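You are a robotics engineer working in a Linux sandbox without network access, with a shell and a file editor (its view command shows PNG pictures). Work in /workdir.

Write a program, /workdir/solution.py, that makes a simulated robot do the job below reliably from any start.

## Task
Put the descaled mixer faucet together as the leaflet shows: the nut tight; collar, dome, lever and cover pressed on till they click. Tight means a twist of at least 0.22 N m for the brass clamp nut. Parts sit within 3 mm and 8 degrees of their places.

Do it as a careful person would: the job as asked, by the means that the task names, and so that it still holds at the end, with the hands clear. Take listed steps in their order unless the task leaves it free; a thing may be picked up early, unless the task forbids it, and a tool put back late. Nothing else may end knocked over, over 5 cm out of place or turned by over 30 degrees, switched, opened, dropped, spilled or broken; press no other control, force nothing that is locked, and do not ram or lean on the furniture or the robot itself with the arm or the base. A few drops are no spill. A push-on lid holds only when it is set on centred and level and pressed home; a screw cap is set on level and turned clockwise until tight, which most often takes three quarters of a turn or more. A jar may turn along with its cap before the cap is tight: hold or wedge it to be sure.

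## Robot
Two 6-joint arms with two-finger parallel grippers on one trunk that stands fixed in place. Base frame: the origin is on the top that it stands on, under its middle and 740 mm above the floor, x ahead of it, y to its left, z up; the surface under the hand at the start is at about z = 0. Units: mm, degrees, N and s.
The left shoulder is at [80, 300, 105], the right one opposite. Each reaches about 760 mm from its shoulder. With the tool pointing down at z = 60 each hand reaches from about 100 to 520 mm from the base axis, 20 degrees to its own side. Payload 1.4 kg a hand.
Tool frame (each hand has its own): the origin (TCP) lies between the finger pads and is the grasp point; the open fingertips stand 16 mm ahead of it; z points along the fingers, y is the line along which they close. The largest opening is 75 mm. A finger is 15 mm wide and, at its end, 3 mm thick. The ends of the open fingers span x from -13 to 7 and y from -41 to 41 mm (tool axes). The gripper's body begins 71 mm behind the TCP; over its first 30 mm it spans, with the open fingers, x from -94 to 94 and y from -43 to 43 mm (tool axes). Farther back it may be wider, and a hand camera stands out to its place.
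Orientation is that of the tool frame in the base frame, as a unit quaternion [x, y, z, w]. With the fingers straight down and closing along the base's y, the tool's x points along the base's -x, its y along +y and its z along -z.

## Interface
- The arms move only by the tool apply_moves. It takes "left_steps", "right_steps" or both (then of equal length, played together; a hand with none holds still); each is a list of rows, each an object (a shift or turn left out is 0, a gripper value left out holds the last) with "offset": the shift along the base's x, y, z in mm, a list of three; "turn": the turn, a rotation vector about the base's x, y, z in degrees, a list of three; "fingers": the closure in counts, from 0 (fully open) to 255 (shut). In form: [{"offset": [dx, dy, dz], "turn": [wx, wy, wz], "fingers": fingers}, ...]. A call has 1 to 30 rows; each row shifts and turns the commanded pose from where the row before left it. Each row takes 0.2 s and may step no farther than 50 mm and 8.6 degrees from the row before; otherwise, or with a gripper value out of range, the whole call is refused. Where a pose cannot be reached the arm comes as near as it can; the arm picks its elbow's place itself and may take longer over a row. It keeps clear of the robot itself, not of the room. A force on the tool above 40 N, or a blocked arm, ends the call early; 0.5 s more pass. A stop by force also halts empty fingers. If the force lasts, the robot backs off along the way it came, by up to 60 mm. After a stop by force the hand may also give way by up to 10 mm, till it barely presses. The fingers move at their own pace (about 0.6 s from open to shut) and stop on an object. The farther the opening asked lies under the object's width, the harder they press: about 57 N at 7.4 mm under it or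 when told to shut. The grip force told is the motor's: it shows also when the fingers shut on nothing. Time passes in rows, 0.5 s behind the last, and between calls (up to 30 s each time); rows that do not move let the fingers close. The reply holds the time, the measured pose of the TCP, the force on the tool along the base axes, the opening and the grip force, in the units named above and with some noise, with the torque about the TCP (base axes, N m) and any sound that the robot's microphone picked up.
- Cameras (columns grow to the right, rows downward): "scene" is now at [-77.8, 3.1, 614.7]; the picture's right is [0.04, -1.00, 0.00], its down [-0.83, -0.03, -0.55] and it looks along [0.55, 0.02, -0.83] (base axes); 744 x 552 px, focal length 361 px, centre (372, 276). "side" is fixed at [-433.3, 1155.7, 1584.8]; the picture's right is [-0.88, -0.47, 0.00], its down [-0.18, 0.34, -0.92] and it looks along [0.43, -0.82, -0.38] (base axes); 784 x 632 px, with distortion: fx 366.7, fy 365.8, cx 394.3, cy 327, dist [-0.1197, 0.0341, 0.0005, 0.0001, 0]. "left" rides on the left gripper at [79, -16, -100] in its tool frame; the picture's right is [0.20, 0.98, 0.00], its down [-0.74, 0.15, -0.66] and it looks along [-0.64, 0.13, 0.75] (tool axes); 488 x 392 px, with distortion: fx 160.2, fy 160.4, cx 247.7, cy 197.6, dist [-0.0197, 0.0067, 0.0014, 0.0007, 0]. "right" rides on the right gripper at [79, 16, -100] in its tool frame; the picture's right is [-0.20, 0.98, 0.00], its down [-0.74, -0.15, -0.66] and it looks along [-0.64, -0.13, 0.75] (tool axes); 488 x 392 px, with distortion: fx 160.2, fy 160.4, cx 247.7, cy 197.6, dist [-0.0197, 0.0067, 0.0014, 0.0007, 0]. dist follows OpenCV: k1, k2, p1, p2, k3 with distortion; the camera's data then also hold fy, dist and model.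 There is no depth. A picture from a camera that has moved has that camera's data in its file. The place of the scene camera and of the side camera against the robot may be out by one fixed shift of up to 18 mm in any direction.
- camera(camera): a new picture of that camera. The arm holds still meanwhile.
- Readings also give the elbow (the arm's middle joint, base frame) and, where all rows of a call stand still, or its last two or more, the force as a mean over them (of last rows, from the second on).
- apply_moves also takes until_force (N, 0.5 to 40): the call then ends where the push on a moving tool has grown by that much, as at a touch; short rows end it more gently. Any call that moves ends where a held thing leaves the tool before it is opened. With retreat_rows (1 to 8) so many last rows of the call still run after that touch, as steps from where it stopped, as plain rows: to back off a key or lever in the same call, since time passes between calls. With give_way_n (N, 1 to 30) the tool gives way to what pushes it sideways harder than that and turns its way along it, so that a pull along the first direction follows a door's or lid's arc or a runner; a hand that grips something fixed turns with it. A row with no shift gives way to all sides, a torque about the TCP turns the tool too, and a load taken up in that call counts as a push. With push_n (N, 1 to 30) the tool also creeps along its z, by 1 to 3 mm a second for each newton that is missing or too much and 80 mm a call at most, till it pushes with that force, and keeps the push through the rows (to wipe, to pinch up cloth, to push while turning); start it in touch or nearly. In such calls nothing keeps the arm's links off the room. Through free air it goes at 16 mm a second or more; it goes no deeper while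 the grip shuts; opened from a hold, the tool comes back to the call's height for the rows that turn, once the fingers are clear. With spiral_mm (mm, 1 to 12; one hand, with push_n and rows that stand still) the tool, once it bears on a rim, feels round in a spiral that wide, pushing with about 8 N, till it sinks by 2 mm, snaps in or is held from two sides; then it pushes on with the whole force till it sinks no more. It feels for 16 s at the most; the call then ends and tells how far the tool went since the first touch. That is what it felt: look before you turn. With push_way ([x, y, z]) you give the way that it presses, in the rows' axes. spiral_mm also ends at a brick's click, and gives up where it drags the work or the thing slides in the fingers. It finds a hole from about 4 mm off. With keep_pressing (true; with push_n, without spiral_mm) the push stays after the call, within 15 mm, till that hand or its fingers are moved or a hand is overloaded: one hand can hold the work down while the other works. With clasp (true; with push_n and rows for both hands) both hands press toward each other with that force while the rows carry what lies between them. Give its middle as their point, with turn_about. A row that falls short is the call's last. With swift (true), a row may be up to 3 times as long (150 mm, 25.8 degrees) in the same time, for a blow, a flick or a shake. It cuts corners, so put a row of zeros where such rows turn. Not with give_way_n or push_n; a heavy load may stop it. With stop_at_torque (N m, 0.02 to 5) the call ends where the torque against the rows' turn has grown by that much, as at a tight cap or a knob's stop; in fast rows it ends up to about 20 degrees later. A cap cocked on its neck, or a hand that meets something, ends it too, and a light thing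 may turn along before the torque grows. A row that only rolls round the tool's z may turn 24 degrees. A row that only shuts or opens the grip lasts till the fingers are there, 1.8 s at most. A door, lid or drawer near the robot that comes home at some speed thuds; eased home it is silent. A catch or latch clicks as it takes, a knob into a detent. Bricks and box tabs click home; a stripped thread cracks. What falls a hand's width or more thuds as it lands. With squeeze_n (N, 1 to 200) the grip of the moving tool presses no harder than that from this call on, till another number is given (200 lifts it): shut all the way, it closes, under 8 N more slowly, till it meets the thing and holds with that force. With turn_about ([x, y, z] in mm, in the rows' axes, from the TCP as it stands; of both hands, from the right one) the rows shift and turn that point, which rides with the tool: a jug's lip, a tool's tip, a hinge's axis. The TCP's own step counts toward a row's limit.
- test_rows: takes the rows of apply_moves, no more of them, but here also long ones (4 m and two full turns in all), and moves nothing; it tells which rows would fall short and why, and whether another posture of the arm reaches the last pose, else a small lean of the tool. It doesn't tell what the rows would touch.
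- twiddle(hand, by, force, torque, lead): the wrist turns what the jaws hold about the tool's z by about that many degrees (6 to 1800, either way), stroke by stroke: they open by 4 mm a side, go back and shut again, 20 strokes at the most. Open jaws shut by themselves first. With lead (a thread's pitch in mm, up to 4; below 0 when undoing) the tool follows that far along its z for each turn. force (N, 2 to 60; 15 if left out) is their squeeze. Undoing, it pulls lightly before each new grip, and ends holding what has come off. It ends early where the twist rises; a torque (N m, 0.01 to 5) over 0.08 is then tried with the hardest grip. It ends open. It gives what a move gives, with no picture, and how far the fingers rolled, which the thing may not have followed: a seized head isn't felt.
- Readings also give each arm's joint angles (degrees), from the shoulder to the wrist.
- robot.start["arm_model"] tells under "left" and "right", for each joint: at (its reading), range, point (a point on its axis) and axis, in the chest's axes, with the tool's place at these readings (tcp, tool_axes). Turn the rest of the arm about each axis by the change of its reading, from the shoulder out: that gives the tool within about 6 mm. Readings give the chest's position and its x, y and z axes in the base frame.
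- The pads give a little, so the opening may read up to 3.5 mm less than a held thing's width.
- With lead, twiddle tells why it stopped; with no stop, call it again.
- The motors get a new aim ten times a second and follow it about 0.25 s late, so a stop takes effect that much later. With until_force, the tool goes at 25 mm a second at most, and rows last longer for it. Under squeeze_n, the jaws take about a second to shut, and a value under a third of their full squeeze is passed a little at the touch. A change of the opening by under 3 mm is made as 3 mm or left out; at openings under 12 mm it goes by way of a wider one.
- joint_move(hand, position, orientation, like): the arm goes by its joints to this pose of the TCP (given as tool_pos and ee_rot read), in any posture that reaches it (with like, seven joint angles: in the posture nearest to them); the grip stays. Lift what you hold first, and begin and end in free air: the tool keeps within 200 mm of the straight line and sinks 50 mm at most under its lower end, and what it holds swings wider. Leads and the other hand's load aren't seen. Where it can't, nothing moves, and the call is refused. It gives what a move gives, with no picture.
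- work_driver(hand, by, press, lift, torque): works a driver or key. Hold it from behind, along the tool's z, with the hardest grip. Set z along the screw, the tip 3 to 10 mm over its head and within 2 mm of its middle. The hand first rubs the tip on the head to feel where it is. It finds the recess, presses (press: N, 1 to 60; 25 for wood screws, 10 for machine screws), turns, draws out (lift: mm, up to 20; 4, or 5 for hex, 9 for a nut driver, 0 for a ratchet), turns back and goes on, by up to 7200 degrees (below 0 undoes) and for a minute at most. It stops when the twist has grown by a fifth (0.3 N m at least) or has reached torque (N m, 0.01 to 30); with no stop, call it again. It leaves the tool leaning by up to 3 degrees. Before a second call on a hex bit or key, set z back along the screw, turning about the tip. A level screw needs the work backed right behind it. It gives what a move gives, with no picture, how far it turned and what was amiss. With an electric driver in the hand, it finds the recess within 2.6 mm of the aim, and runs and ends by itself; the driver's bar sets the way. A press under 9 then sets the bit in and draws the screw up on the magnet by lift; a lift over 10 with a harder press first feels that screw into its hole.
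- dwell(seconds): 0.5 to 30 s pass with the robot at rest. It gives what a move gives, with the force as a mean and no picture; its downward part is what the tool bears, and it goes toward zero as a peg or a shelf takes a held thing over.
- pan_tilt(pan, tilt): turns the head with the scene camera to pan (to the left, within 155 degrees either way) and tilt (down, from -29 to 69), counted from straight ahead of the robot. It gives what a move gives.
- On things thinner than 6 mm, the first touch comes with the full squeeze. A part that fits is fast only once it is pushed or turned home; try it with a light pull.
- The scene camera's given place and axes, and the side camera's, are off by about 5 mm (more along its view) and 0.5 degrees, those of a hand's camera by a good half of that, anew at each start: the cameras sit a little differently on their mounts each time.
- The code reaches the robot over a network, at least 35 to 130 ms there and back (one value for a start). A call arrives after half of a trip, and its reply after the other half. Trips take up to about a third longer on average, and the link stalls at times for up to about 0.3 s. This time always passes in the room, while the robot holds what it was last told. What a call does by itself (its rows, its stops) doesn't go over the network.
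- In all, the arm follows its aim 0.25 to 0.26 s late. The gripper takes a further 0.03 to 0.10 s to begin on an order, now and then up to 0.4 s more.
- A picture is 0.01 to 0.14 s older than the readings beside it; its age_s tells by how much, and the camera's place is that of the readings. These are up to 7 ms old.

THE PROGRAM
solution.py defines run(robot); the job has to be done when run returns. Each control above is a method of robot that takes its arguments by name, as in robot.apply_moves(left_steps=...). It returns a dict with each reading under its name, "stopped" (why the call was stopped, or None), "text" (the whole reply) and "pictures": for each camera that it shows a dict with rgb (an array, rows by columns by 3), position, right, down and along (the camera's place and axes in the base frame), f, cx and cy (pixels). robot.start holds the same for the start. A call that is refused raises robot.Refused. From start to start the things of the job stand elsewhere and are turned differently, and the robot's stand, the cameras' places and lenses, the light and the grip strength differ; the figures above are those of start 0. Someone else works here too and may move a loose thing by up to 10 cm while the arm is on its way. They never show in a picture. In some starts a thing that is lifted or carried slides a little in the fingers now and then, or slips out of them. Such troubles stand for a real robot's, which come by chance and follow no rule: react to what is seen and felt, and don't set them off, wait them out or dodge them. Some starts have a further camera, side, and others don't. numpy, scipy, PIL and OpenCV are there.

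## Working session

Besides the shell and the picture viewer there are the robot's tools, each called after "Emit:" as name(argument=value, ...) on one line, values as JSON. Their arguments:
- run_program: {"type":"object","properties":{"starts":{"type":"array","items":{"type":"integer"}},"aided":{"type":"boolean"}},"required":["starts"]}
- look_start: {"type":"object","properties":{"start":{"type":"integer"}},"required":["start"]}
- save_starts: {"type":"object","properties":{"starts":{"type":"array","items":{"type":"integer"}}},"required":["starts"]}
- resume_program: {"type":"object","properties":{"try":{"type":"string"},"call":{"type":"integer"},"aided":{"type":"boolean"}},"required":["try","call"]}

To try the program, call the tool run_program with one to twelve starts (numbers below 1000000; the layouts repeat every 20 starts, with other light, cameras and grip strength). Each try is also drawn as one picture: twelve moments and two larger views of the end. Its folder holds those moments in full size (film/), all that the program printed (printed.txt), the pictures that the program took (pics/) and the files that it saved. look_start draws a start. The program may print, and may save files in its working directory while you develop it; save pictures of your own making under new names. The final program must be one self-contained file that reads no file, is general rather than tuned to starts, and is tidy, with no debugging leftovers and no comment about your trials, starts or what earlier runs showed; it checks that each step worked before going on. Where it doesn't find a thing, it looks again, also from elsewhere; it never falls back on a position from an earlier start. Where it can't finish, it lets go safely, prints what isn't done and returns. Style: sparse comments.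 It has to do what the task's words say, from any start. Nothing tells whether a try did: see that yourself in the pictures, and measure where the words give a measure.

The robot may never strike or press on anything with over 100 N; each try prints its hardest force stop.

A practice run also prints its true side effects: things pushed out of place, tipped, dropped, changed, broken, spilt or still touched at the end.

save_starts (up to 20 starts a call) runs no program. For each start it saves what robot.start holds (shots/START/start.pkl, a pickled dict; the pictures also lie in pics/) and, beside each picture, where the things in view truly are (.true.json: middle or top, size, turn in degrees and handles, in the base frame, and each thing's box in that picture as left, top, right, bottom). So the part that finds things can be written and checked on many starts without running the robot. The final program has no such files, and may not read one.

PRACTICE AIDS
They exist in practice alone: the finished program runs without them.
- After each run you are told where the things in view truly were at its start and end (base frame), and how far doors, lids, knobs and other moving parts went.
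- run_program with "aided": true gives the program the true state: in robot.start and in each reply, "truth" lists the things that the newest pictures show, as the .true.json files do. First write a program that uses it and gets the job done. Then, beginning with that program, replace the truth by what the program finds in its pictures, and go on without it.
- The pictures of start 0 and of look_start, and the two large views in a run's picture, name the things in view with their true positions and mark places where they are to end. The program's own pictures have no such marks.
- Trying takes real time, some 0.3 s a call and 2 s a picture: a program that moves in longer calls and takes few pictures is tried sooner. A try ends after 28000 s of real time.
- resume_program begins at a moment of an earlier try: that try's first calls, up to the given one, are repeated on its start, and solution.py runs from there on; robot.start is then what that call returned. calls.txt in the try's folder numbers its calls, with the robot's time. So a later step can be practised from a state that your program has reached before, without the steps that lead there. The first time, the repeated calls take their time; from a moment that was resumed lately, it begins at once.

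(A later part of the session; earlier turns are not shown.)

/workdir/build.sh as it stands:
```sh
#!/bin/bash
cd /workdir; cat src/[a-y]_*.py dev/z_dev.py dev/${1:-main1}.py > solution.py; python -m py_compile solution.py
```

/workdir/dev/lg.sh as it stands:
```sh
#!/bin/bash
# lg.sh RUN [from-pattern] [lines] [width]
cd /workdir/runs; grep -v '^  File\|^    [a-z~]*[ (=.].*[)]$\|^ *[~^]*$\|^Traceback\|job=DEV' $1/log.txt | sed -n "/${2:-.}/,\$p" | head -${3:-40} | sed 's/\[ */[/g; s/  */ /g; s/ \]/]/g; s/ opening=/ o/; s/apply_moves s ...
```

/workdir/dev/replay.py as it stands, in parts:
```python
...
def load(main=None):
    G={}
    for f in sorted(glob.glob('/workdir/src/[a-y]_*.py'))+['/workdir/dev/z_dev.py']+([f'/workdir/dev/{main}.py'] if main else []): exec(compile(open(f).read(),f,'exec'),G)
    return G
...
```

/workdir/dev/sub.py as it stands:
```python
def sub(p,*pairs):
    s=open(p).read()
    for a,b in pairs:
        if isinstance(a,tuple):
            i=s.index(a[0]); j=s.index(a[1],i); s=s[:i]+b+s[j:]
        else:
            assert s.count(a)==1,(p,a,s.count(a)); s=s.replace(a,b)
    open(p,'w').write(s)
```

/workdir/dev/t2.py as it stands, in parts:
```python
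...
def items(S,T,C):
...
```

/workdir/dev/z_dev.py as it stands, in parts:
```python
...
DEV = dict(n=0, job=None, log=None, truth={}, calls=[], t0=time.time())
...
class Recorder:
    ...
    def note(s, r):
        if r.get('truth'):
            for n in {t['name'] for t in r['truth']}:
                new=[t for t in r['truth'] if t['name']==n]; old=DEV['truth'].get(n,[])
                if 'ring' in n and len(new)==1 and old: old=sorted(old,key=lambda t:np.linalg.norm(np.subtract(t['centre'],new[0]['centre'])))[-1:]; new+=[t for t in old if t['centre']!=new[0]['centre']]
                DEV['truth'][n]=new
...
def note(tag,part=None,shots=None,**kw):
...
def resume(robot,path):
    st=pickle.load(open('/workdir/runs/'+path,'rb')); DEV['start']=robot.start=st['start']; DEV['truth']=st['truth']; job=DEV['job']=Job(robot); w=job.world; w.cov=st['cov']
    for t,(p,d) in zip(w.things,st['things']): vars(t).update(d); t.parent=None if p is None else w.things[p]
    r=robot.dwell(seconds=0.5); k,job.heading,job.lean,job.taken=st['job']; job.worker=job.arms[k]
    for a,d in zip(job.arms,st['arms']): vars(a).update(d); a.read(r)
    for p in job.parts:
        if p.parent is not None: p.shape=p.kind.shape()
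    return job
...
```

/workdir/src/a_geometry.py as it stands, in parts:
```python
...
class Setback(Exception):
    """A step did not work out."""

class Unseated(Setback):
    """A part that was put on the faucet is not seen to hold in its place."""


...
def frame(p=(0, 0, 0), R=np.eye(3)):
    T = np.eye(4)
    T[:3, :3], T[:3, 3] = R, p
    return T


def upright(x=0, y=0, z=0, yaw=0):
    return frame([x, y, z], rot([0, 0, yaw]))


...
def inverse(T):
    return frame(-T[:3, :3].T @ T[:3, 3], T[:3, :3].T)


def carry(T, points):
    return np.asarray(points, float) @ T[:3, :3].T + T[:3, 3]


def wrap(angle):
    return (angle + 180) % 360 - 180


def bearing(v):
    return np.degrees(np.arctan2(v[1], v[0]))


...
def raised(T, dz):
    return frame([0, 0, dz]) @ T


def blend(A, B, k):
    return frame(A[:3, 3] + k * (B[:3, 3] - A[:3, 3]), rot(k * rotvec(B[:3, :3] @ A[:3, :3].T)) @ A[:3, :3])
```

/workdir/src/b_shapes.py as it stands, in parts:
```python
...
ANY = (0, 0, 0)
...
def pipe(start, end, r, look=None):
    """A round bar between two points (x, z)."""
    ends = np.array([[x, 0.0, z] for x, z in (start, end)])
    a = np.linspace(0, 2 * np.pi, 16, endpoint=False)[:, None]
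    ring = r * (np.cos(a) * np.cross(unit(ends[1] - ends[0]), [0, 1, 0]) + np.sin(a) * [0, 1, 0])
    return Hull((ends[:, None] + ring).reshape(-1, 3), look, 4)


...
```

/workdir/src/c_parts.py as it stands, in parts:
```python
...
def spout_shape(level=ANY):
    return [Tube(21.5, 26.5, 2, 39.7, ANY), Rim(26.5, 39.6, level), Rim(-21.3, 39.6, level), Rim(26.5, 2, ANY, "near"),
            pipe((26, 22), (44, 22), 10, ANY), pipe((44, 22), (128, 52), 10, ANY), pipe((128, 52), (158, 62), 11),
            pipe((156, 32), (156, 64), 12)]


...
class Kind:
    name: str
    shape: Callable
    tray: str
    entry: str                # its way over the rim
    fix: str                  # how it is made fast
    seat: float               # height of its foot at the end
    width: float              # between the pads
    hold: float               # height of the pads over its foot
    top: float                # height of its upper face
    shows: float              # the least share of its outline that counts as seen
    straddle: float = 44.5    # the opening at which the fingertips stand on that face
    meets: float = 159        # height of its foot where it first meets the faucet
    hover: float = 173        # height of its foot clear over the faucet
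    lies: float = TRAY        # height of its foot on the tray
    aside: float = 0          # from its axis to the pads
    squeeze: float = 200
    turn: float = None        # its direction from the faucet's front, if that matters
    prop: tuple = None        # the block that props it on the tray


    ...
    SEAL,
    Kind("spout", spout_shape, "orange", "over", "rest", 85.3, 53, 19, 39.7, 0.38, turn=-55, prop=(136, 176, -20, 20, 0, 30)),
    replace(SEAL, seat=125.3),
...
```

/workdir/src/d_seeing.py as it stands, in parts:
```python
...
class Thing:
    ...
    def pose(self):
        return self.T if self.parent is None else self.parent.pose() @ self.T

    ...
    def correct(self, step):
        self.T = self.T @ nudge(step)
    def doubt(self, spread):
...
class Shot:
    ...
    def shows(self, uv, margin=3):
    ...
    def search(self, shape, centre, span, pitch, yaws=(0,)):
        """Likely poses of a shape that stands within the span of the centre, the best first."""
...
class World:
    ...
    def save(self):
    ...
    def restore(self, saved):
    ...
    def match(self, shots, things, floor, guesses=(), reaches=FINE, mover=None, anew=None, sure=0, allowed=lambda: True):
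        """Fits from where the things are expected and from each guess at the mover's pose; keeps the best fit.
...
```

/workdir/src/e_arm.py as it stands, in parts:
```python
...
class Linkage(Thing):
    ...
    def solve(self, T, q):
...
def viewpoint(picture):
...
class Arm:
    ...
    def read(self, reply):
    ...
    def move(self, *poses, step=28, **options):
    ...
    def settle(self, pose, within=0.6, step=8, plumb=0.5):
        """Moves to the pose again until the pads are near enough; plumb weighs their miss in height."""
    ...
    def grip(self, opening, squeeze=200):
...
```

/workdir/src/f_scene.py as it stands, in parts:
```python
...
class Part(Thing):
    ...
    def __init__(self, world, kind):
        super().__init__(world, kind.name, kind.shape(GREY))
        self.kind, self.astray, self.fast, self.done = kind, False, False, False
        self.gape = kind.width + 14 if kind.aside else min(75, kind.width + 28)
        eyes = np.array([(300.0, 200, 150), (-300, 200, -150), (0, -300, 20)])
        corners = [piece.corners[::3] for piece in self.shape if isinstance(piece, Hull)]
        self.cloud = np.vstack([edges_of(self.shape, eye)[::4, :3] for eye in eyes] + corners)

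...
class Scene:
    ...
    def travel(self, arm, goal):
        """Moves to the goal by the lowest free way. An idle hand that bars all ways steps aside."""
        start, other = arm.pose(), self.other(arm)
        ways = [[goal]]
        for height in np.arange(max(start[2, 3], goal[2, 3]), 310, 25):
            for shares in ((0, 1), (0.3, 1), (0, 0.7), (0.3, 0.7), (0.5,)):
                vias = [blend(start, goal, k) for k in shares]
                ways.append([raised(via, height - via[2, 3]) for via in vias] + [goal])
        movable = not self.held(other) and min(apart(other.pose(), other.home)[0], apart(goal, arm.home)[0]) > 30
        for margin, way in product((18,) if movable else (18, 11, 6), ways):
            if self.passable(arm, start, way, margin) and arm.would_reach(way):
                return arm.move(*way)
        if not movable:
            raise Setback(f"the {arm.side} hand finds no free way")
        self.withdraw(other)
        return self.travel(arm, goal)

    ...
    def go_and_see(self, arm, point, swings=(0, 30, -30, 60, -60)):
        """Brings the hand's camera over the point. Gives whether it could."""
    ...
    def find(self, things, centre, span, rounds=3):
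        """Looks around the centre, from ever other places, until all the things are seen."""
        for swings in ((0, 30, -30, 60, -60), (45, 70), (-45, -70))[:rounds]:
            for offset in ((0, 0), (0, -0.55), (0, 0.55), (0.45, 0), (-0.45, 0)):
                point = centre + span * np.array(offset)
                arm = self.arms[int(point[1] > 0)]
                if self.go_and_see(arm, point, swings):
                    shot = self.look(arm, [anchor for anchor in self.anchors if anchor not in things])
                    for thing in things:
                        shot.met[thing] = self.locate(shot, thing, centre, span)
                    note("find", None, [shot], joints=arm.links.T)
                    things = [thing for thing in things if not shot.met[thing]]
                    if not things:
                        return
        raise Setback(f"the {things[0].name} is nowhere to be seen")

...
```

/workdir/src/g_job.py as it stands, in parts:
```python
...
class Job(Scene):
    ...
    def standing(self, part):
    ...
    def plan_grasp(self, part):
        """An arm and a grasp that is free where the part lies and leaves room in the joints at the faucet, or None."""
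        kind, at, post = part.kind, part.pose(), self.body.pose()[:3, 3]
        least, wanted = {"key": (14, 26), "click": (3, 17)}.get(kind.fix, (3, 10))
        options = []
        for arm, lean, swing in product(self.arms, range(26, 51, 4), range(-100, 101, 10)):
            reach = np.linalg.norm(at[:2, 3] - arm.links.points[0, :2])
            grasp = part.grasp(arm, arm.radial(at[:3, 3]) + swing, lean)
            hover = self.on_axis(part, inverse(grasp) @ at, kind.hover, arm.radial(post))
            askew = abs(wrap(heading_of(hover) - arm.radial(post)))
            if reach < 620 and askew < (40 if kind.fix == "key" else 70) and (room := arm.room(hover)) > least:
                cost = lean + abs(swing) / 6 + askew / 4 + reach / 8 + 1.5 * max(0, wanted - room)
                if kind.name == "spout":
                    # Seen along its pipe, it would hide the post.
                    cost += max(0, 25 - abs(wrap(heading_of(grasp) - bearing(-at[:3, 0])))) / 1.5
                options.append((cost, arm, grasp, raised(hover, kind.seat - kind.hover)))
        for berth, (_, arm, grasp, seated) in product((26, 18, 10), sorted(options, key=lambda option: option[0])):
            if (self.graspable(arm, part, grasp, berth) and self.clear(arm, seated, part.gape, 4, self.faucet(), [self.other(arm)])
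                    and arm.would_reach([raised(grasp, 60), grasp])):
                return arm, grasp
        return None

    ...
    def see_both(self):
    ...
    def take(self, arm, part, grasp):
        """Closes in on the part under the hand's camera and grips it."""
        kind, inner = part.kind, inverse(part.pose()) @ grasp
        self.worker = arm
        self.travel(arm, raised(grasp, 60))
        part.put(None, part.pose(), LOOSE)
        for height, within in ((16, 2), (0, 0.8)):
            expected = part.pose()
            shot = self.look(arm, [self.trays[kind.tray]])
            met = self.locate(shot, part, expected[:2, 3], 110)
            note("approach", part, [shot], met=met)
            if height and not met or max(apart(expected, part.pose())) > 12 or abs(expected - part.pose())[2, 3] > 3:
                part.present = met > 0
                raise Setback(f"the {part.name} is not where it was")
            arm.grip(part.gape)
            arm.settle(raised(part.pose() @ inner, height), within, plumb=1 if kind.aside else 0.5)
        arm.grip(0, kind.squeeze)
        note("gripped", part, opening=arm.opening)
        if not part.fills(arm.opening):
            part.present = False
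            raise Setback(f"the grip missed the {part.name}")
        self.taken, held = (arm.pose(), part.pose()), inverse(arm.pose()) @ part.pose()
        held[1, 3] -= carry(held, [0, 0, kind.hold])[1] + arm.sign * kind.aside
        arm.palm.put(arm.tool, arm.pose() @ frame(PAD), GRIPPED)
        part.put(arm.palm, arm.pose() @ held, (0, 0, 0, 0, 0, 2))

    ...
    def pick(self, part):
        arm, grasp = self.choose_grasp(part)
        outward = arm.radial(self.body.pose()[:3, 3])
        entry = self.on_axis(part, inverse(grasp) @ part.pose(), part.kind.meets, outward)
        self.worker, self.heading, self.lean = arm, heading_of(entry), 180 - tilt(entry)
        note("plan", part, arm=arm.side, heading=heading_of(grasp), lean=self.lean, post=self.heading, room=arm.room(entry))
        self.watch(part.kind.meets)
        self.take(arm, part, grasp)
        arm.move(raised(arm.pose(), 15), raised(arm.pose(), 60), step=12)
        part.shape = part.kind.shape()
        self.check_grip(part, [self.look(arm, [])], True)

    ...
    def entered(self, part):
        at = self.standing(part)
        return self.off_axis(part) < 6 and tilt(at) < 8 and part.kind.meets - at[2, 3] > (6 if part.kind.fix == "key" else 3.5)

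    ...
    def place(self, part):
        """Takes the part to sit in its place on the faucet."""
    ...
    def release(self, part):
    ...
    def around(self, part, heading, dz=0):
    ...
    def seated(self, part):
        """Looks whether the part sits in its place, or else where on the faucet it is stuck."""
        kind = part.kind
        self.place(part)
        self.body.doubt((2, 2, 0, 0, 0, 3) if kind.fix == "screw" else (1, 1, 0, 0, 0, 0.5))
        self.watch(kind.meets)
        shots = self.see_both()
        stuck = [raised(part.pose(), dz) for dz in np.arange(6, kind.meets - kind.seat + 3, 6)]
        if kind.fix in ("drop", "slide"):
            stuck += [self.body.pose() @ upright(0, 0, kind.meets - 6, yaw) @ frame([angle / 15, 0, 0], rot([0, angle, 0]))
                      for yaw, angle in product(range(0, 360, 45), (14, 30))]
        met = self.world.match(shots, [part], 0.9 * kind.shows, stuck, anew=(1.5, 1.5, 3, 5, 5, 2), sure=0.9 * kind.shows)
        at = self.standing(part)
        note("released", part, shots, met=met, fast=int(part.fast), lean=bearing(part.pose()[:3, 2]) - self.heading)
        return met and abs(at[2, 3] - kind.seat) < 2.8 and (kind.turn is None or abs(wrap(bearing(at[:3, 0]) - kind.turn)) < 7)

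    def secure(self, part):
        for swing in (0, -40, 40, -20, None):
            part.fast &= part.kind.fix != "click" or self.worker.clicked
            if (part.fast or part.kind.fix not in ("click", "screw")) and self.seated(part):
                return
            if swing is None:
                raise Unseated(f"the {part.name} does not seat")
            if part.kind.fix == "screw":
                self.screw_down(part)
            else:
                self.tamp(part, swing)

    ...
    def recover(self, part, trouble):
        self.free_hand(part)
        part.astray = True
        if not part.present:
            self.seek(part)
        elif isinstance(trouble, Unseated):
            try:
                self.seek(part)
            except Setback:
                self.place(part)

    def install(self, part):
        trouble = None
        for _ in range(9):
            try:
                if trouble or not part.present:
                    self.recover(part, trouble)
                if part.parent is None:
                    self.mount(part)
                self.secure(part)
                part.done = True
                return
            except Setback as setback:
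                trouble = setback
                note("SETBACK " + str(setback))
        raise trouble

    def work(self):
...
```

View /tmp/a.png

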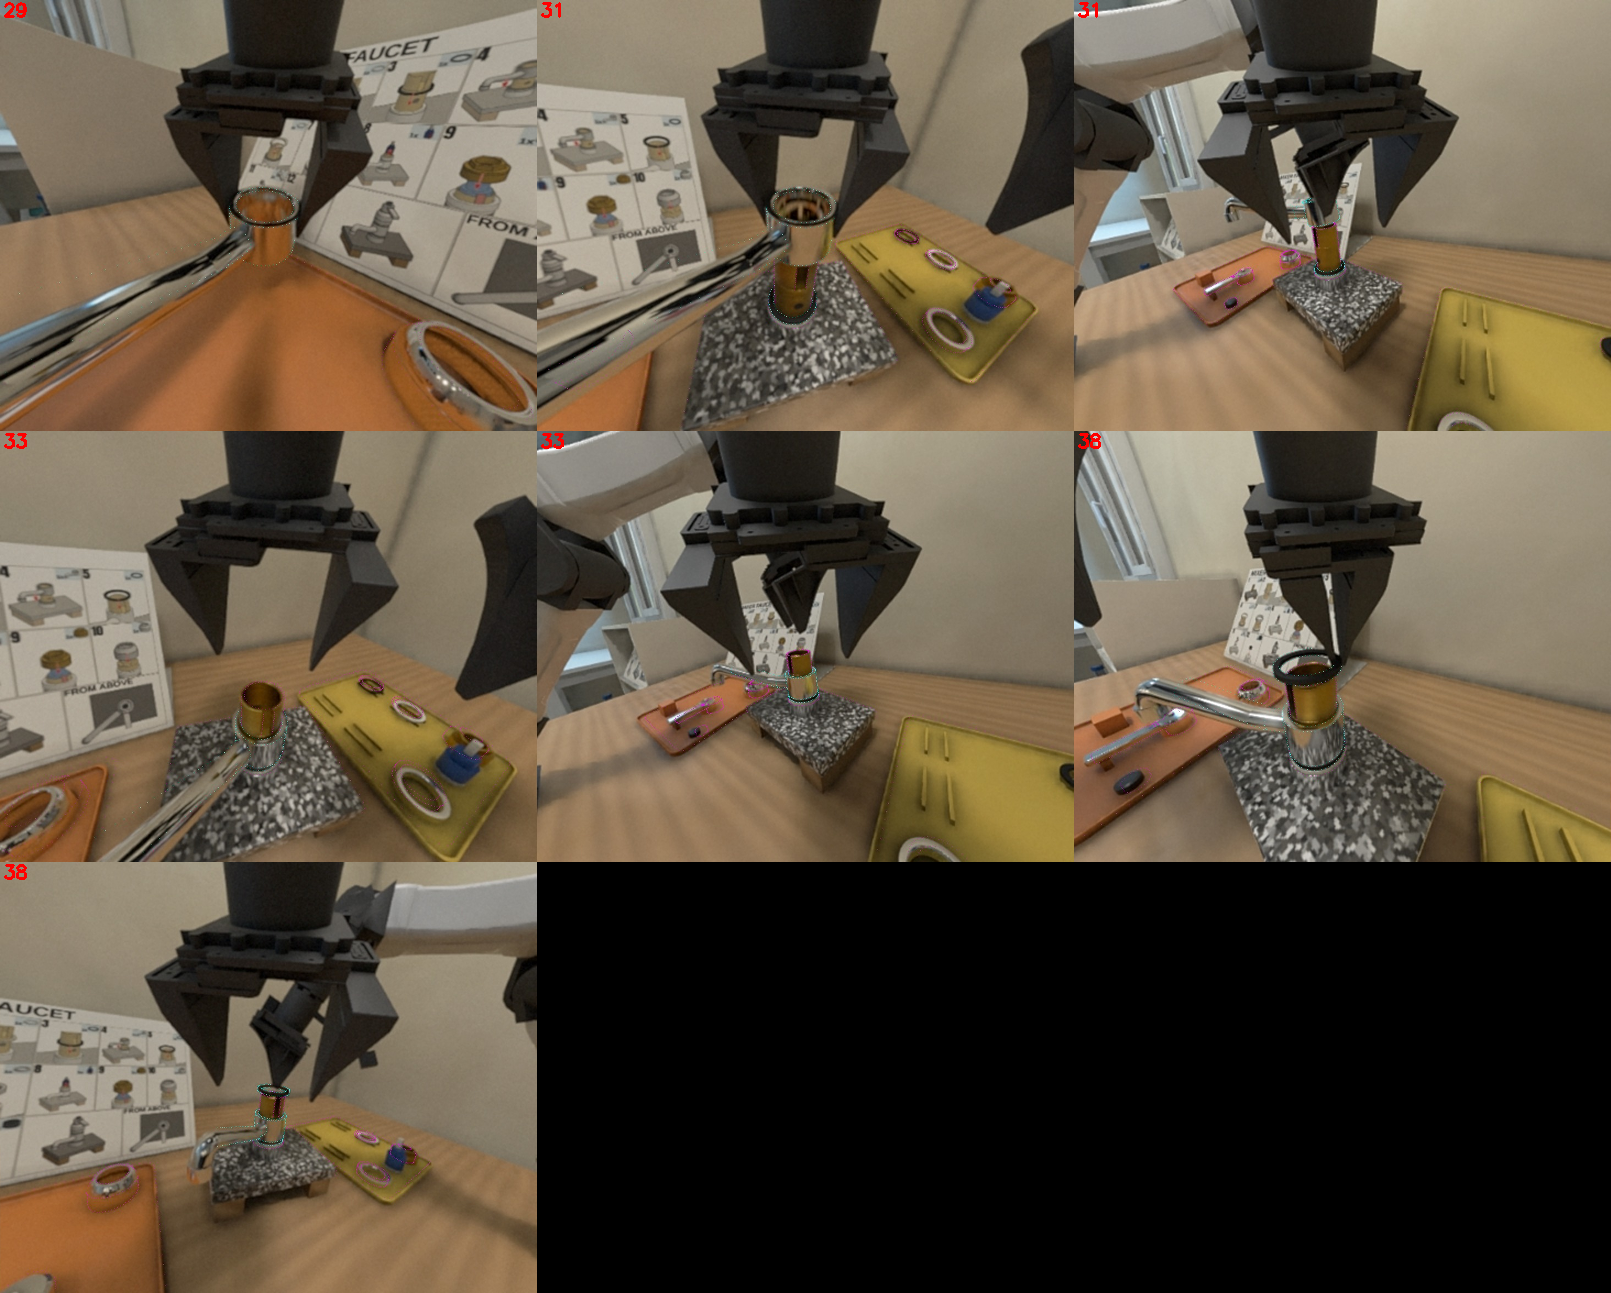

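```bash
cd /workdir/dev; export OMP_NUM_THREADS=1; cat > t28.py <<'E'
# t28.py RUN...: spout yaw from the pictures taken after seating, with yaw guesses
from replay import *
import sys,re
class Stub:
    Refused=Exception
    def __init__(s,r): s.r=r; s.start=None
    def dwell(s,**k): return s.r
for run in sys.argv[1:]:
    G=load(); globals().update({k:v for k,v in G.items() if k[0]!='_' and k!='run'})
    st,calls=pickle.load(open(f'/workdir/runs/{run}/calls.pkl','rb')); log=open(f'/workdir/runs/{run}/log.txt').read()
    out=[]
    for name in ('2','5','8'):
        m=re.search(rf'CHECKPOINT {name} call (\d+)',log)
        if not m: continue
        n=int(m[1]); last=[r for _,_,r in calls[:n] if 'left_tool_pos' in r][-1]
        job=resume(Stub(last),f'{run}/ck_{name}.pkl'); shots=[]
        for nm,kw,r in calls[n-2:n]:
            arm=[a for a in job.arms if a.side==kw['camera']][0]; p=r['pictures'][arm.side]; p=dict(p,rgb=cv2.imdecode(p['rgb'],1))
            arm.links.q=arm.links.solve(viewpoint(p)@inverse(arm.mount),arm.links.q); shots.append(Shot(p,arm.camera))
        part=job.parts[2]; yaw=lambda: bearing(job.standing(part)[:3,0]); y0=yaw()
        true=wrap(DEV['truth']['swivel spout'][0]['yaw']-DEV['truth']['faucet body'][0]['yaw'])
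        res=[]
        for nozzle in (0,1):
            sv=job.world.save(); part.shape=spout_shape()
            if nozzle: part.shape[-2:]=[pipe((128,52),(158,62),11,ANY),pipe((156,32),(156,64),12,ANY)]
            part.doubt((0,0,0,0,0,6)); met=job.world.match(shots,[part],0.3,[part.pose()@upright(yaw=y) for y in (-12,-9,-6,-3,3,6,9,12)])
            res.append(f"{yaw()-true:+.1f}({met:.2f})"); job.world.restore(sv)
        out.append(f"<{name}> true {true:.0f} old {y0-true:+.1f} new "+' '.join(res))
    print(run[-3:],' | '.join(out))
E
R=$(cd ../runs; ls -d 028_* 029_*); A=$(echo $R | cut -d' ' -f1-12); B=$(echo $R | cut -d' ' -f13-); (python t28.py $A > /tmp/o1 2>&1 & python t28.py $B > /tmp/o2 2>&1; wait); cat /tmp/o1 /tmp/o2 | cut -c1-200
```

```text
212 <2> true -55 old -0.6 new -0.7(0.50) -0.7(0.47) | <5> true -55 old -0.3 new -0.2(0.52) -0.6(0.48)
213 <2> true -58 old +0.4 new +0.4(0.53) +0.1(0.51) | <5> true -58 old +0.2 new -0.8(0.60) +0.4(0.54) | <8> true -58 old +0.1 new +0.2(0.61) +0.2(0.58)
214 <2> true -56 old +0.1 new +0.2(0.62) -4.0(0.59) | <5> true -56 old -0.4 new -0.6(0.65) -0.1(0.57) | <8> true -56 old -0.7 new -6.6(0.60) -6.5(0.56)
215 <2> true -55 old +0.6 new +0.6(0.45) +0.6(0.44) | <5> true -55 old +0.5 new +0.6(0.55) +0.5(0.50) | <8> true -55 old +0.4 new -9.6(0.44) -9.6(0.41)
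216 <2> true -58 old -0.8 new +0.1(0.38) +0.3(0.36)
217 <2> true -55 old +0.7 new +3.5(0.48) +3.5(0.46) | <5> true -54 old +0.2 new +0.2(0.54) -1.4(0.45) | <8> true -54 old -0.3 new -0.2(0.50) +0.0(0.48)
218 <2> true -58 old +3.5 new -0.2(0.59) -0.2(0.55) | <5> true -58 old +2.7 new +0.1(0.60) -0.2(0.52) | <8> true -58 old +2.6 new -0.9(0.61) -1.0(0.57)
219 <2> true -56 old +1.5 new +1.7(0.55) +3.5(0.53) | <5> true -56 old +0.9 new +0.9(0.64) +1.0(0.56) | <8> true -56 old +0.9 new +0.8(0.58) +0.4(0.54)
220 <2> true -57 old +0.7 new +0.8(0.64) +0.8(0.60) | <5> true -57 old -0.2 new -0.2(0.66) -0.0(0.59) | <8> true -57 old -0.4 new -0.4(0.64) -0.3(0.59)
221 
222 <2> true -55 old +0.4 new +0.4(0.57) +0.4(0.53) | <5> true -55 old +0.4 new +0.4(0.60) +0.4(0.54) | <8> true -55 old +0.2 new +0.3(0.61) +0.2(0.56)
223 <2> true -55 old +1.7 new +1.7(0.50) +1.5(0.48) | <5> true -55 old +1.0 new +1.0(0.59) +0.9(0.53)
224 <2> true -57 old +1.1 new +1.0(0.56) +0.7(0.54) | <5> true -56 old -0.1 new -0.1(0.59) +0.3(0.50) | <8> true -57 old -0.4 new -0.4(0.59) -0.3(0.55)
225 <2> true -56 old +0.8 new +0.9(0.60) +0.9(0.57)
226 <2> true -57 old -0.2 new -0.1(0.56) -0.3(0.54) | <5> true -57 old -0.4 new -0.4(0.63) -0.5(0.56) | <8> true -57 old -0.5 new -0.5(0.57) -4.4(0.55)
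227 <2> true -57 old +0.1 new +0.3(0.59) -4.1(0.58) | <5> true -57 old +0.5 new +0.4(0.64) +0.5(0.56) | <8> true -57 old +0.7 new +0.9(0.54) +0.7(0.51)
228 <2> true -63 old +8.1 new +0.5(0.64) +0.4(0.62) | <5> true -64 old +6.8 new +1.4(0.58) +1.2(0.51)
229 <2> true -57 old +0.4 new +0.4(0.60) +0.1(0.57) | <5> true -57 old -1.0 new -1.0(0.64) -0.6(0.57) | <8> true -57 old -0.3 new -0.2(0.63) -0.4(0.60)
230 <2> true -51 old -5.7 new +0.3(0.53) +0.2(0.50)
231 <2> true -54 old +0.5 new +0.5(0.53) +0.7(0.50) | <5> true -55 old +0.8 new +0.7(0.57) +0.3(0.51) | <8> true -55 old +0.3 new +0.3(0.57) +0.3(0.53)
232 <2> true -54 old -0.1 new -0.2(0.55) -0.4(0.53) | <5> true -54 old -0.3 new -0.4(0.59) -0.5(0.51) | <8> true -54 old -1.9 new -1.9(0.58) -2.0(0.57)
237 <2> true -54 old +0.3 new +0.5(0.52) +3.1(0.49) | <5> true -54 old +0.7 new +0.6(0.59) +1.1(0.51) | <8> true -54 old -0.4 new -0.4(0.60) -0.1(0.56)
238 <2> true -48 old -5.9 new -3.3(0.51) -5.7(0.49) | <5> true -48 old -1.1 new -1.1(0.61) -1.4(0.56) | <8> true -48 old -1.5 new -1.4(0.55) -1.4(0.53)
239 <2> true -55 old +1.3 new +1.2(0.47) +1.6(0.45)
```

```bash
cd /workdir/runs; for r in 028_* 029_*; do echo -n "${r: -3} "; grep "plan spou\|lifted spou\|gripped spou\|align spou\|BLOCKED spou\|WEDGED spou" $r/log.txt | sed 's/\[ */[/g; s/  */ /g; s/ \]/]/g' | awk '/plan/{for(i=1;i<=NF;i++) if($i~/^(heading|lean|post|room)=/) printf "%s ",$i} /lifted|align/{match($0,/palm \[[^]]*\]\[[^]]*\]/); printf "%s ",substr($0,RSTART+5,RLENGTH-5)} /gripped/{printf "%s ",$NF} /BLOCKED/{printf "BLOCKED "} /WEDGED/{printf "WEDGED "} END{print ""}' | sed 's/heading=/h/g; s/lean=/l/g; s/post=/p/g; s/room=/r/g; s/opening=/o/g' | cut -c1-230; done; cd ../dev; python moved.py $(cd ../runs; ls -d 029_*) | cut -c1-200
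```

```text
212 h29.1 l26.0 p-18.5 r19.8 o53.2 [0 0 -1][0 0 0] [-1 0 -1][0 0 0] [-1 0 -1][0 0 0] 
213 h26.7 l26.0 p-50.8 r22.1 o53.2 [0 0 0][0 0 0] [0 0 0][0 0 0] [0 0 0][0 0 0] 
214 h28.3 l26.0 p-44.8 r25.8 o53.0 [1 0 0][0 1 0] [1 0 0][0 1 0] [1 0 0][0 1 0] 
215 h-21.4 l30.0 p-61.0 r19.5 o53.0 [1 0 0][0 0 0] [1 0 0][0 0 0] [1 0 0][0 0 0] 
216 h17.5 l26.0 p-25.6 r21.3 o52.7 [1 0 -1][0 0 0] [1 0 0][0 0 0] [1 0 0][0 0 0] 
217 h-19.8 l26.0 p-69.8 r15.5 o52.8 [0 0 -1][0 -1 0] [-1 0 0][0 -1 0] [-1 0 0][0 -1 0] 
218 h28.7 l26.0 p-40.6 r25.0 o53.1 [2 0 0][0 -7 0] [1 0 2][-1 -12 -3] [1 0 1][-1 -12 -3] BLOCKED [1 0 1][-1 -12 -3] [1 0 1][-1 -12 -3] 
219 h-27.7 l34.0 p-78.6 r18.1 o53.1 [2 0 -1][0 -1 0] [1 0 -1][0 0 0] [2 0 -1][0 0 0] BLOCKED [1 0 -1][1 -3 1] [1 0 -1][1 -3 1] 
220 h35.9 l26.0 p-45.4 r22.6 o53.5 [1 0 0][0 1 0] [1 0 0][0 1 0] [1 0 0][0 1 0] 
221 
222 h-19.5 l26.0 p-60.5 r18.6 o52.6 [1 0 0][0 0 0] [0 0 1][0 1 0] [1 0 1][0 1 0] 
223 h-26.5 l34.0 p-86.6 r21.4 o53.0 [1 0 -1][0 0 0] [1 0 -1][0 0 0] [1 0 -1][0 0 0] 
224 h18.1 l30.0 p-30.3 r18.0 o53.1 [2 0 0][0 0 0] [0 0 1][0 0 0] [0 0 1][0 0 0] 
225 h25.2 l26.0 p-41.7 r20.8 o53.3 [1 0 0][0 1 0] [0 0 1][-1 -3 -3] [0 0 1][-1 -4 -3] BLOCKED [0 0 2][-1 -15 -3] h25.1 l26.0 p-42.3 r21.9 o53.1 [1 0 0][0 1 0] [0 0 1][0 1 0] [0 0 0][0 1 0] WEDGED 
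226 h27.3 l26.0 p-33.9 r24.8 o52.9 [1 0 -1][0 0 0] [1 0 -1][0 1 0] [1 0 -1][0 1 0] 
227 h17.8 l26.0 p-51.1 r20.5 o52.8 [1 0 0][0 1 0] [0 0 0][0 1 0] [0 0 0][0 1 0] 
228 h15.3 l26.0 p-15.2 r20.3 o53.0 [1 0 -1][0 1 0] [1 0 1][-1 -6 -3] [1 0 1][-2 -6 -3] WEDGED 
229 h26.6 l26.0 p-53.5 r21.8 o53.0 [1 0 0][0 0 0] [0 0 0][0 0 0] [1 0 0][0 0 0] 
230 h26.8 l26.0 p-25.2 r19.4 o53.0 [1 0 0][0 1 0] [1 0 0][0 1 0] [1 0 0][0 1 0] BLOCKED [1 0 1][1 -12 2] [0 0 1][1 -12 2] WEDGED 
231 h-21.5 l26.0 p-56.4 r22.2 o53.2 [1 0 0][0 -4 0] [1 0 1][0 -4 0] [1 0 1][0 -5 0] WEDGED 
232 h28.9 l26.0 p-17.8 r19.3 o53.1 [1 0 -1][0 0 0] [2 0 0][-1 -7 -2] [3 0 0][-1 -7 -2] WEDGED 
237 h-20.0 l26.0 p-70.9 r14.5 o52.7 [1 0 0][0 1 0] [1 0 0][0 1 0] [1 0 0][0 1 0] 
238 h29.0 l26.0 p-39.4 r25.2 o53.2 [2 0 1][0 -12 1] [1 0 1][0 -13 1] [2 0 1][0 -13 1] WEDGED 
239 h-28.0 l34.0 p-79.3 r16.7 o53.2 [1 0 0][0 0 0] [1 0 0][0 0 0] [1 0 0][0 0 0] 
029_start224
029_start225
029_start226
029_start227
029_start228
029_start229
029_start230
029_start231
029_start232
029_start237
029_start238 body@186[ 6 -6  0]y0t0 body@190[ 5 -5  0]y0t0
029_start239
```

```bash
cd /workdir; export OMP_NUM_THREADS=1; python - <<'E'
import sys; sys.path.insert(0,'/workdir/dev')
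from sub import sub
sub('/workdir/src/c_parts.py',
('''85.3, 53, 19, 39.7, 0.38, turn=-55, prop=(136, 176, -20, 20, 0, 30)),''','''85.3, 53, 14, 39.7, 0.38,
         lean=34, turn=-55, prop=(136, 176, -20, 20, 0, 30)),'''),
('''    squeeze: float = 200
''','''    lean: int = 26            # the hand's least lean, which keeps the wrist off its stop over the faucet
    squeeze: float = 200
'''))
sub('/workdir/src/g_job.py',
('range(26, 51, 4), range(-100','range(kind.lean, 51, 4), range(-100'),
('''                    # Seen along its pipe, it would hide the post.
                    cost += max(0, 25 - abs''','''                    # Held along its pipe, it would droop and hide the post.
                    cost += max(0, 35 - abs'''),
('''        return met and abs(at[2, 3] - kind.seat) < 2.8 and (kind.turn is None or abs(wrap(bearing(at[:3, 0]) - kind.turn)) < 7)
''','''        return met and abs(self.standing(part)[2, 3] - kind.seat) < 2.8

    def swivel(self, part):
        """Looks down on the spout, and turns it by its hub until it points as the leaflet shows."""
        arm = self.worker
        for _ in range(4):
            self.go_and_see(arm, carry(part.pose(), [110, 0, 0])[:2])
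            shots = self.see_both()
            part.doubt((0, 0, 0, 0, 0, 6))
            met = self.world.match(shots, [part], 0.3, [part.pose() @ upright(yaw=yaw) for yaw in range(-15, 16, 3)])
            miss = wrap(part.kind.turn - bearing(self.standing(part)[:3, 0]))
            note("swivel", part, shots, met=met)
            if met and abs(miss) < 3:
                return
            self.travel(arm, self.around(part, self.heading, 75))
            arm.move(self.around(part, self.heading, 20), step=10)
            arm.settle(self.around(part, self.heading), 1.2)
            arm.grip(0, 25)
            arm.move(self.around(part, self.heading + miss), step=3, free=False)
            part.correct([0, 0, 0, 0, 0, miss])
            self.release(part)
        raise Setback(f"the {part.name} does not point the right way")
'''),
('''        at = self.standing(part)
        note("released"''','''        note("released"'''),
('''                self.secure(part)
''','''                self.secure(part)
                if part.kind.fix == "rest":
                    self.swivel(part)
'''))
E
dev/lg.sh 029_start227 "CHECKPOINT 8 " 44 170
```

```text
CHECKPOINT 8 call 651 cpu 82
[652] plan leve at [294.1 200.9 3.9] t0.0 y177.3 arm=left heading=-22.9 lean=34.0 post=-36.2 room=23.0
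[658] approach leve at [294.9 200.9 3.9] t0.0 y177.8 T[291 208 4] t0 y179 | oran.74 #97 met=0.64
[661] approach leve at [295. 200.8 3.8] t0.1 y177.8 T[291 208 4] t0 y179 | oran.74 #98 met=0.54
[667] gripped leve at [295. 200.8 3.8] t0.1 y177.8 o36.9
[669] lifted leve at [294.1 202.9 63.] t1.2 y-179.9 p[0 0 0][0 -2 0] T[289 211 62] t0 y-180 | #99 met=0.52 o36.9
CHECKPOINT 9a call 671 cpu 85
[673] align leve on [3.2 2.2 212.1] t0.4 y-0.1 p[0 0 0][0 -2 0] T[4 2 212] t2 y-2 b.54 b.63 #100 met=0.56 o36.9
[679] align leve on [0.9 1.4 208.4] t0.3 y-0.2 p[0 0 0][0 -2 0] T[2 1 208] t2 y-2 b.54 b.62 #101 met=0.56 o36.9
[691] depth leve on [-2. -0.1 194.1] t0.4 y0.1 p[0 0 0][0 -2 0] T[-1 0 194] t2 y-2 b.53 b.64 #102 met=0.57 o36.9
[694] pressed n=5 z=201.3 force=5.6
[695] pressed n=12 z=199.5 force=13.8
 heard: snap
[696] pressed n=18 z=196.6 force=17.6
[702] released leve on [-0.1 0.1 182.5] t0.2 y0.8 T[0 0 183] t0 y-2 b.54 b.65 #103 met=0.48 fast=1 lean=21.1
CHECKPOINT 9 call 702 cpu 95
[703] plan cove at [227. 140.9 4.] t0.0 y-180.0 arm=left heading=-53.6 lean=46.0 post=-58.0 room=43.0
[750] SETBACK the left hand finds no free way
[754] plan cove at [227. 140.9 4.] t0.0 y-180.0 arm=left heading=-53.6 lean=46.0 post=-58.0 room=43.0
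[801] SETBACK the left hand finds no free way
[805] plan cove at [227. 140.9 4.] t0.0 y-180.0 arm=left heading=-53.6 lean=46.0 post=-58.0 room=43.0
[838] SETBACK the left hand finds no free way
[842] plan cove at [227. 140.9 4.] t0.0 y-180.0 arm=left heading=-53.6 lean=46.0 post=-58.0 room=43.0
[875] SETBACK the left hand finds no free way
[879] plan cove at [227. 140.9 4.] t0.0 y-180.0 arm=left heading=-53.6 lean=46.0 post=-58.0 room=43.0
[896] approach cove at [228.5 140.9 4.] t0.0 y-180.0 T[227 146 4] t0 y179 | oran.64 #104 met=0.89
[900] approach cove at [227.9 140.7 3.8] t0.0 y-180.0 T[227 146 4] t0 y179 | oran.59 #105 met=0.68
[903] gripped cove at [227.9 140.7 3.8] t0.0 y-180.0 o20.5
[905] lifted cove at [228.8 140.5 64.3] t0.2 y179.9 p[0 0 0][0 0 0] T[227 146 64] t1 y-180 | #106 met=0.6 o20.5
CHECKPOINT 10a call 907 cpu 138
[912] align cove on [2.9 4.2 232.7] t0.7 y12.5 p[1 0 -1][0 0 0] T[3 4 232] t1 y9 b.52 b.60 #107 met=0.87 o20.5
[919] align cove on [0.3 2.1 222.5] t0.3 y11.9 p[1 0 -1][0 0 0] T[0 2 221] t0 y9 b.51 b.59 #108 met=0.9 o20.5
[928] pressed n=5 z=225.2 force=7.0
[929] pressed n=12 z=222.5 force=15.1
 heard: snap
[930] pressed n=18 z=214.4 force=17.6
[936] released cove on [-0.1 0. 208.4] t0.1 y12.1 T[0 0 209] t0 y9 b.56 b.60 #109 met=0.75 fast=1 lean=223.0
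CHECKPOINT 10 call 936 cpu 142
wall 2528 cpu 142
```

```bash
cd /workdir; python - <<'E'
import pickle,collections,re
st,calls=pickle.load(open('/workdir/runs/029_start227/calls.pkl','rb'))
for lo,hi in ((703,754),(879,897)):
    c=collections.Counter()
    for k in range(lo,hi):
        n,kw,r=calls[k]
        if n=='test_rows': c[re.sub(r'[0-9.]+','#',r['text'])[:260]]+=1
        else: print(k+1,n,[(s,len(v)) for s,v in kw.items() if 'steps' in s],r.get('left_tool_pos'),r.get('left_joint angles'))
    for t,v in c.items(): print(v,t)
print(calls[712][2]['text'][:600])
st,calls=pickle.load(open('/workdir/runs/029_start225/calls.pkl','rb'))
c=collections.Counter()
for k in range(168,236):
    n,kw,r=calls[k]
    if n=='test_rows': c[re.sub(r'[0-9.]+','#',r['text'])[:260]]+=1
    else: print(k+1,n,[(s,len(v)) for s,v in kw.items() if 'steps' in s],r.get('left_tool_pos'),r.get('right_tool_pos'))
for t,v in c.items(): print(v,t)
E
```

```text
706 apply_moves [('right_steps', 7)] [285.2, -35.8, 246.7] [56.9, 16.5, 0.0, 59.5, 73.6, 96.8, 18.9]
714 apply_moves [('right_steps', 12)] [285.4, -36.0, 246.9] [56.9, 16.6, 0.0, 59.4, 73.6, 96.8, 18.9]
751 apply_moves [('left_steps', 1)] [285.6, -36.2, 247.2] [56.9, 16.7, 0.0, 59.2, 73.7, 96.8, 18.9]
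752 apply_moves [('left_steps', 4)] [285.9, -36.2, 256.0] [56.9, 16.9, 0.0, 57.0, 74.8, 96.8, 18.9]
753 apply_moves [('left_steps', 1)] [285.9, -36.2, 256.0] [56.9, 16.9, 0.0, 57.0, 74.8, 96.8, 18.9]
4 every row is in reach
42 left hand would fall short: row # (row #: the arm would meet the robot's body; short by # mm and # degrees; no clear posture reaches the last pose from here; it does with the tool turned by [-#, #, -#] degrees about the base axes)
882 apply_moves [('right_steps', 12)] [288.3, -39.7, 286.3] [56.8, 19.1, 0.0, 47.1, 79.1, 96.7, 18.9]
886 apply_moves [('right_steps', 12)] [288.4, -39.8, 286.3] [56.8, 19.2, 0.0, 47.1, 79.1, 96.7, 18.9]
895 apply_moves [('left_steps', 14)] [225.7, 153.1, 87.4] [30.9, -46.6, 0.0, 151.0, 30.3, 72.5, -12.8]
896 camera [] None None
897 apply_moves [('left_steps', 1)] [225.9, 152.9, 87.6] [30.7, -46.6, 0.0, 151.0, 30.2, 72.0, -13.3]
4 every row is in reach
9 left hand would fall short: row # (row #: the arm would meet the robot's body; short by # mm and # degrees; no clear posture reaches the last pose from here; it does with the tool turned by [-#, #, -#] degrees about the base axes)
every row is in reach
231 apply_moves [('right_steps', 1)] [173.3, 147.9, 193.2] [288.8, 73.7, 110.3]
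232 apply_moves [('right_steps', 10)] [173.3, 147.9, 193.2] [280.3, 70.4, 150.6]
233 apply_moves [('right_steps', 1)] [173.3, 147.9, 193.2] [280.8, 70.5, 151.0]
234 camera [] None None
235 camera [] None None
48 left hand would fall short: row #, #, # (row #: the arm would meet the other arm; short by # mm and # degrees; another posture of the arm reaches the last pose)
12 left hand would fall short: row #, # (row #: the arm would meet the other arm; short by # mm and # degrees; another posture of the arm reaches the last pose)
2 left hand would fall short: row # (row #: the arm would meet the other arm; short by # mm and # degrees; another posture of the arm reaches the last pose)
1 every row is in reach
```

```bash
cd /workdir; export OMP_NUM_THREADS=1; python - <<'E'
import sys; sys.path.insert(0,'/workdir/dev')
from sub import sub
sub('/workdir/src/a_geometry.py',
('''class Unseated(Setback):
    """A part that was put on the faucet is not seen to hold in its place."""''','''class Unseen(Setback):
    """A part that was put on the faucet is not seen there."""'''))
sub('/workdir/src/f_scene.py',
('''        self.kind, self.astray, self.fast, self.done = kind, False, False, False
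''','''        self.kind = kind
        self.astray = self.seen = self.fast = self.done = False
'''),
('''            for shares in ((0, 1), (0.3, 1), (0, 0.7), (0.3, 0.7), (0.5,)):
                vias = [blend(start, goal, k) for k in shares]
                ways.append([raised(via, height - via[2, 3]) for via in vias] + [goal])
''','''            for shares in ((0, 1), (0.3, 1), (0, 0.7), (0.3, 0.7), (0.5,), (0,)):
                vias = [blend(start, goal, k) for k in shares]
                ways.append([raised(via, height - via[2, 3]) for via in vias] + [goal])
        ways += [[start @ frame([0, y, -60]), goal] for y in (0, 50, -50)]
'''),
('((0, 0), (0, -0.55), (0, 0.55), (0.45, 0), (-0.45, 0))','((0, 0), (0, -0.55), (0, 0.55), (-0.45, 0))'))
sub('/workdir/src/g_job.py',
('''        met = self.world.match(shots, [part], 0.9 * kind.shows, stuck, anew=(1.5, 1.5, 3, 5, 5, 2), sure=0.9 * kind.shows)
''','''        part.seen = self.world.match(shots, [part], 0.9 * kind.shows, stuck, anew=(1.5, 1.5, 3, 5, 5, 2), sure=0.9 * kind.shows)
'''),
('''note("released", part, shots, met=met,''','''note("released", part, shots, met=part.seen,'''),
('''        return met and abs(self.standing(part)[2, 3] - kind.seat) < 2.8''','''        return part.seen and abs(self.standing(part)[2, 3] - kind.seat) < 2.8'''),
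('''raise Unseated(f"the {part.name} does not seat")''','''raise (Setback if part.seen else Unseen)(f"the {part.name} does not seat")'''),
('isinstance(trouble, Unseated)','isinstance(trouble, Unseen)'))
E
cat > dev/main7.py <<'E'
def main(job):
    s=int(os.getcwd().split('start')[-1]); p=job.parts[2]; old=job.swivel
    if s%3==0:
        p.kind=replace(p.kind,turn=-55+(8 if s%2 else -8))
        def swivel(part): part.kind=replace(part.kind,turn=-55); old(part)
        job.swivel=swivel
    job.work()
E
./build.sh main7
```

```text
(no output)
```

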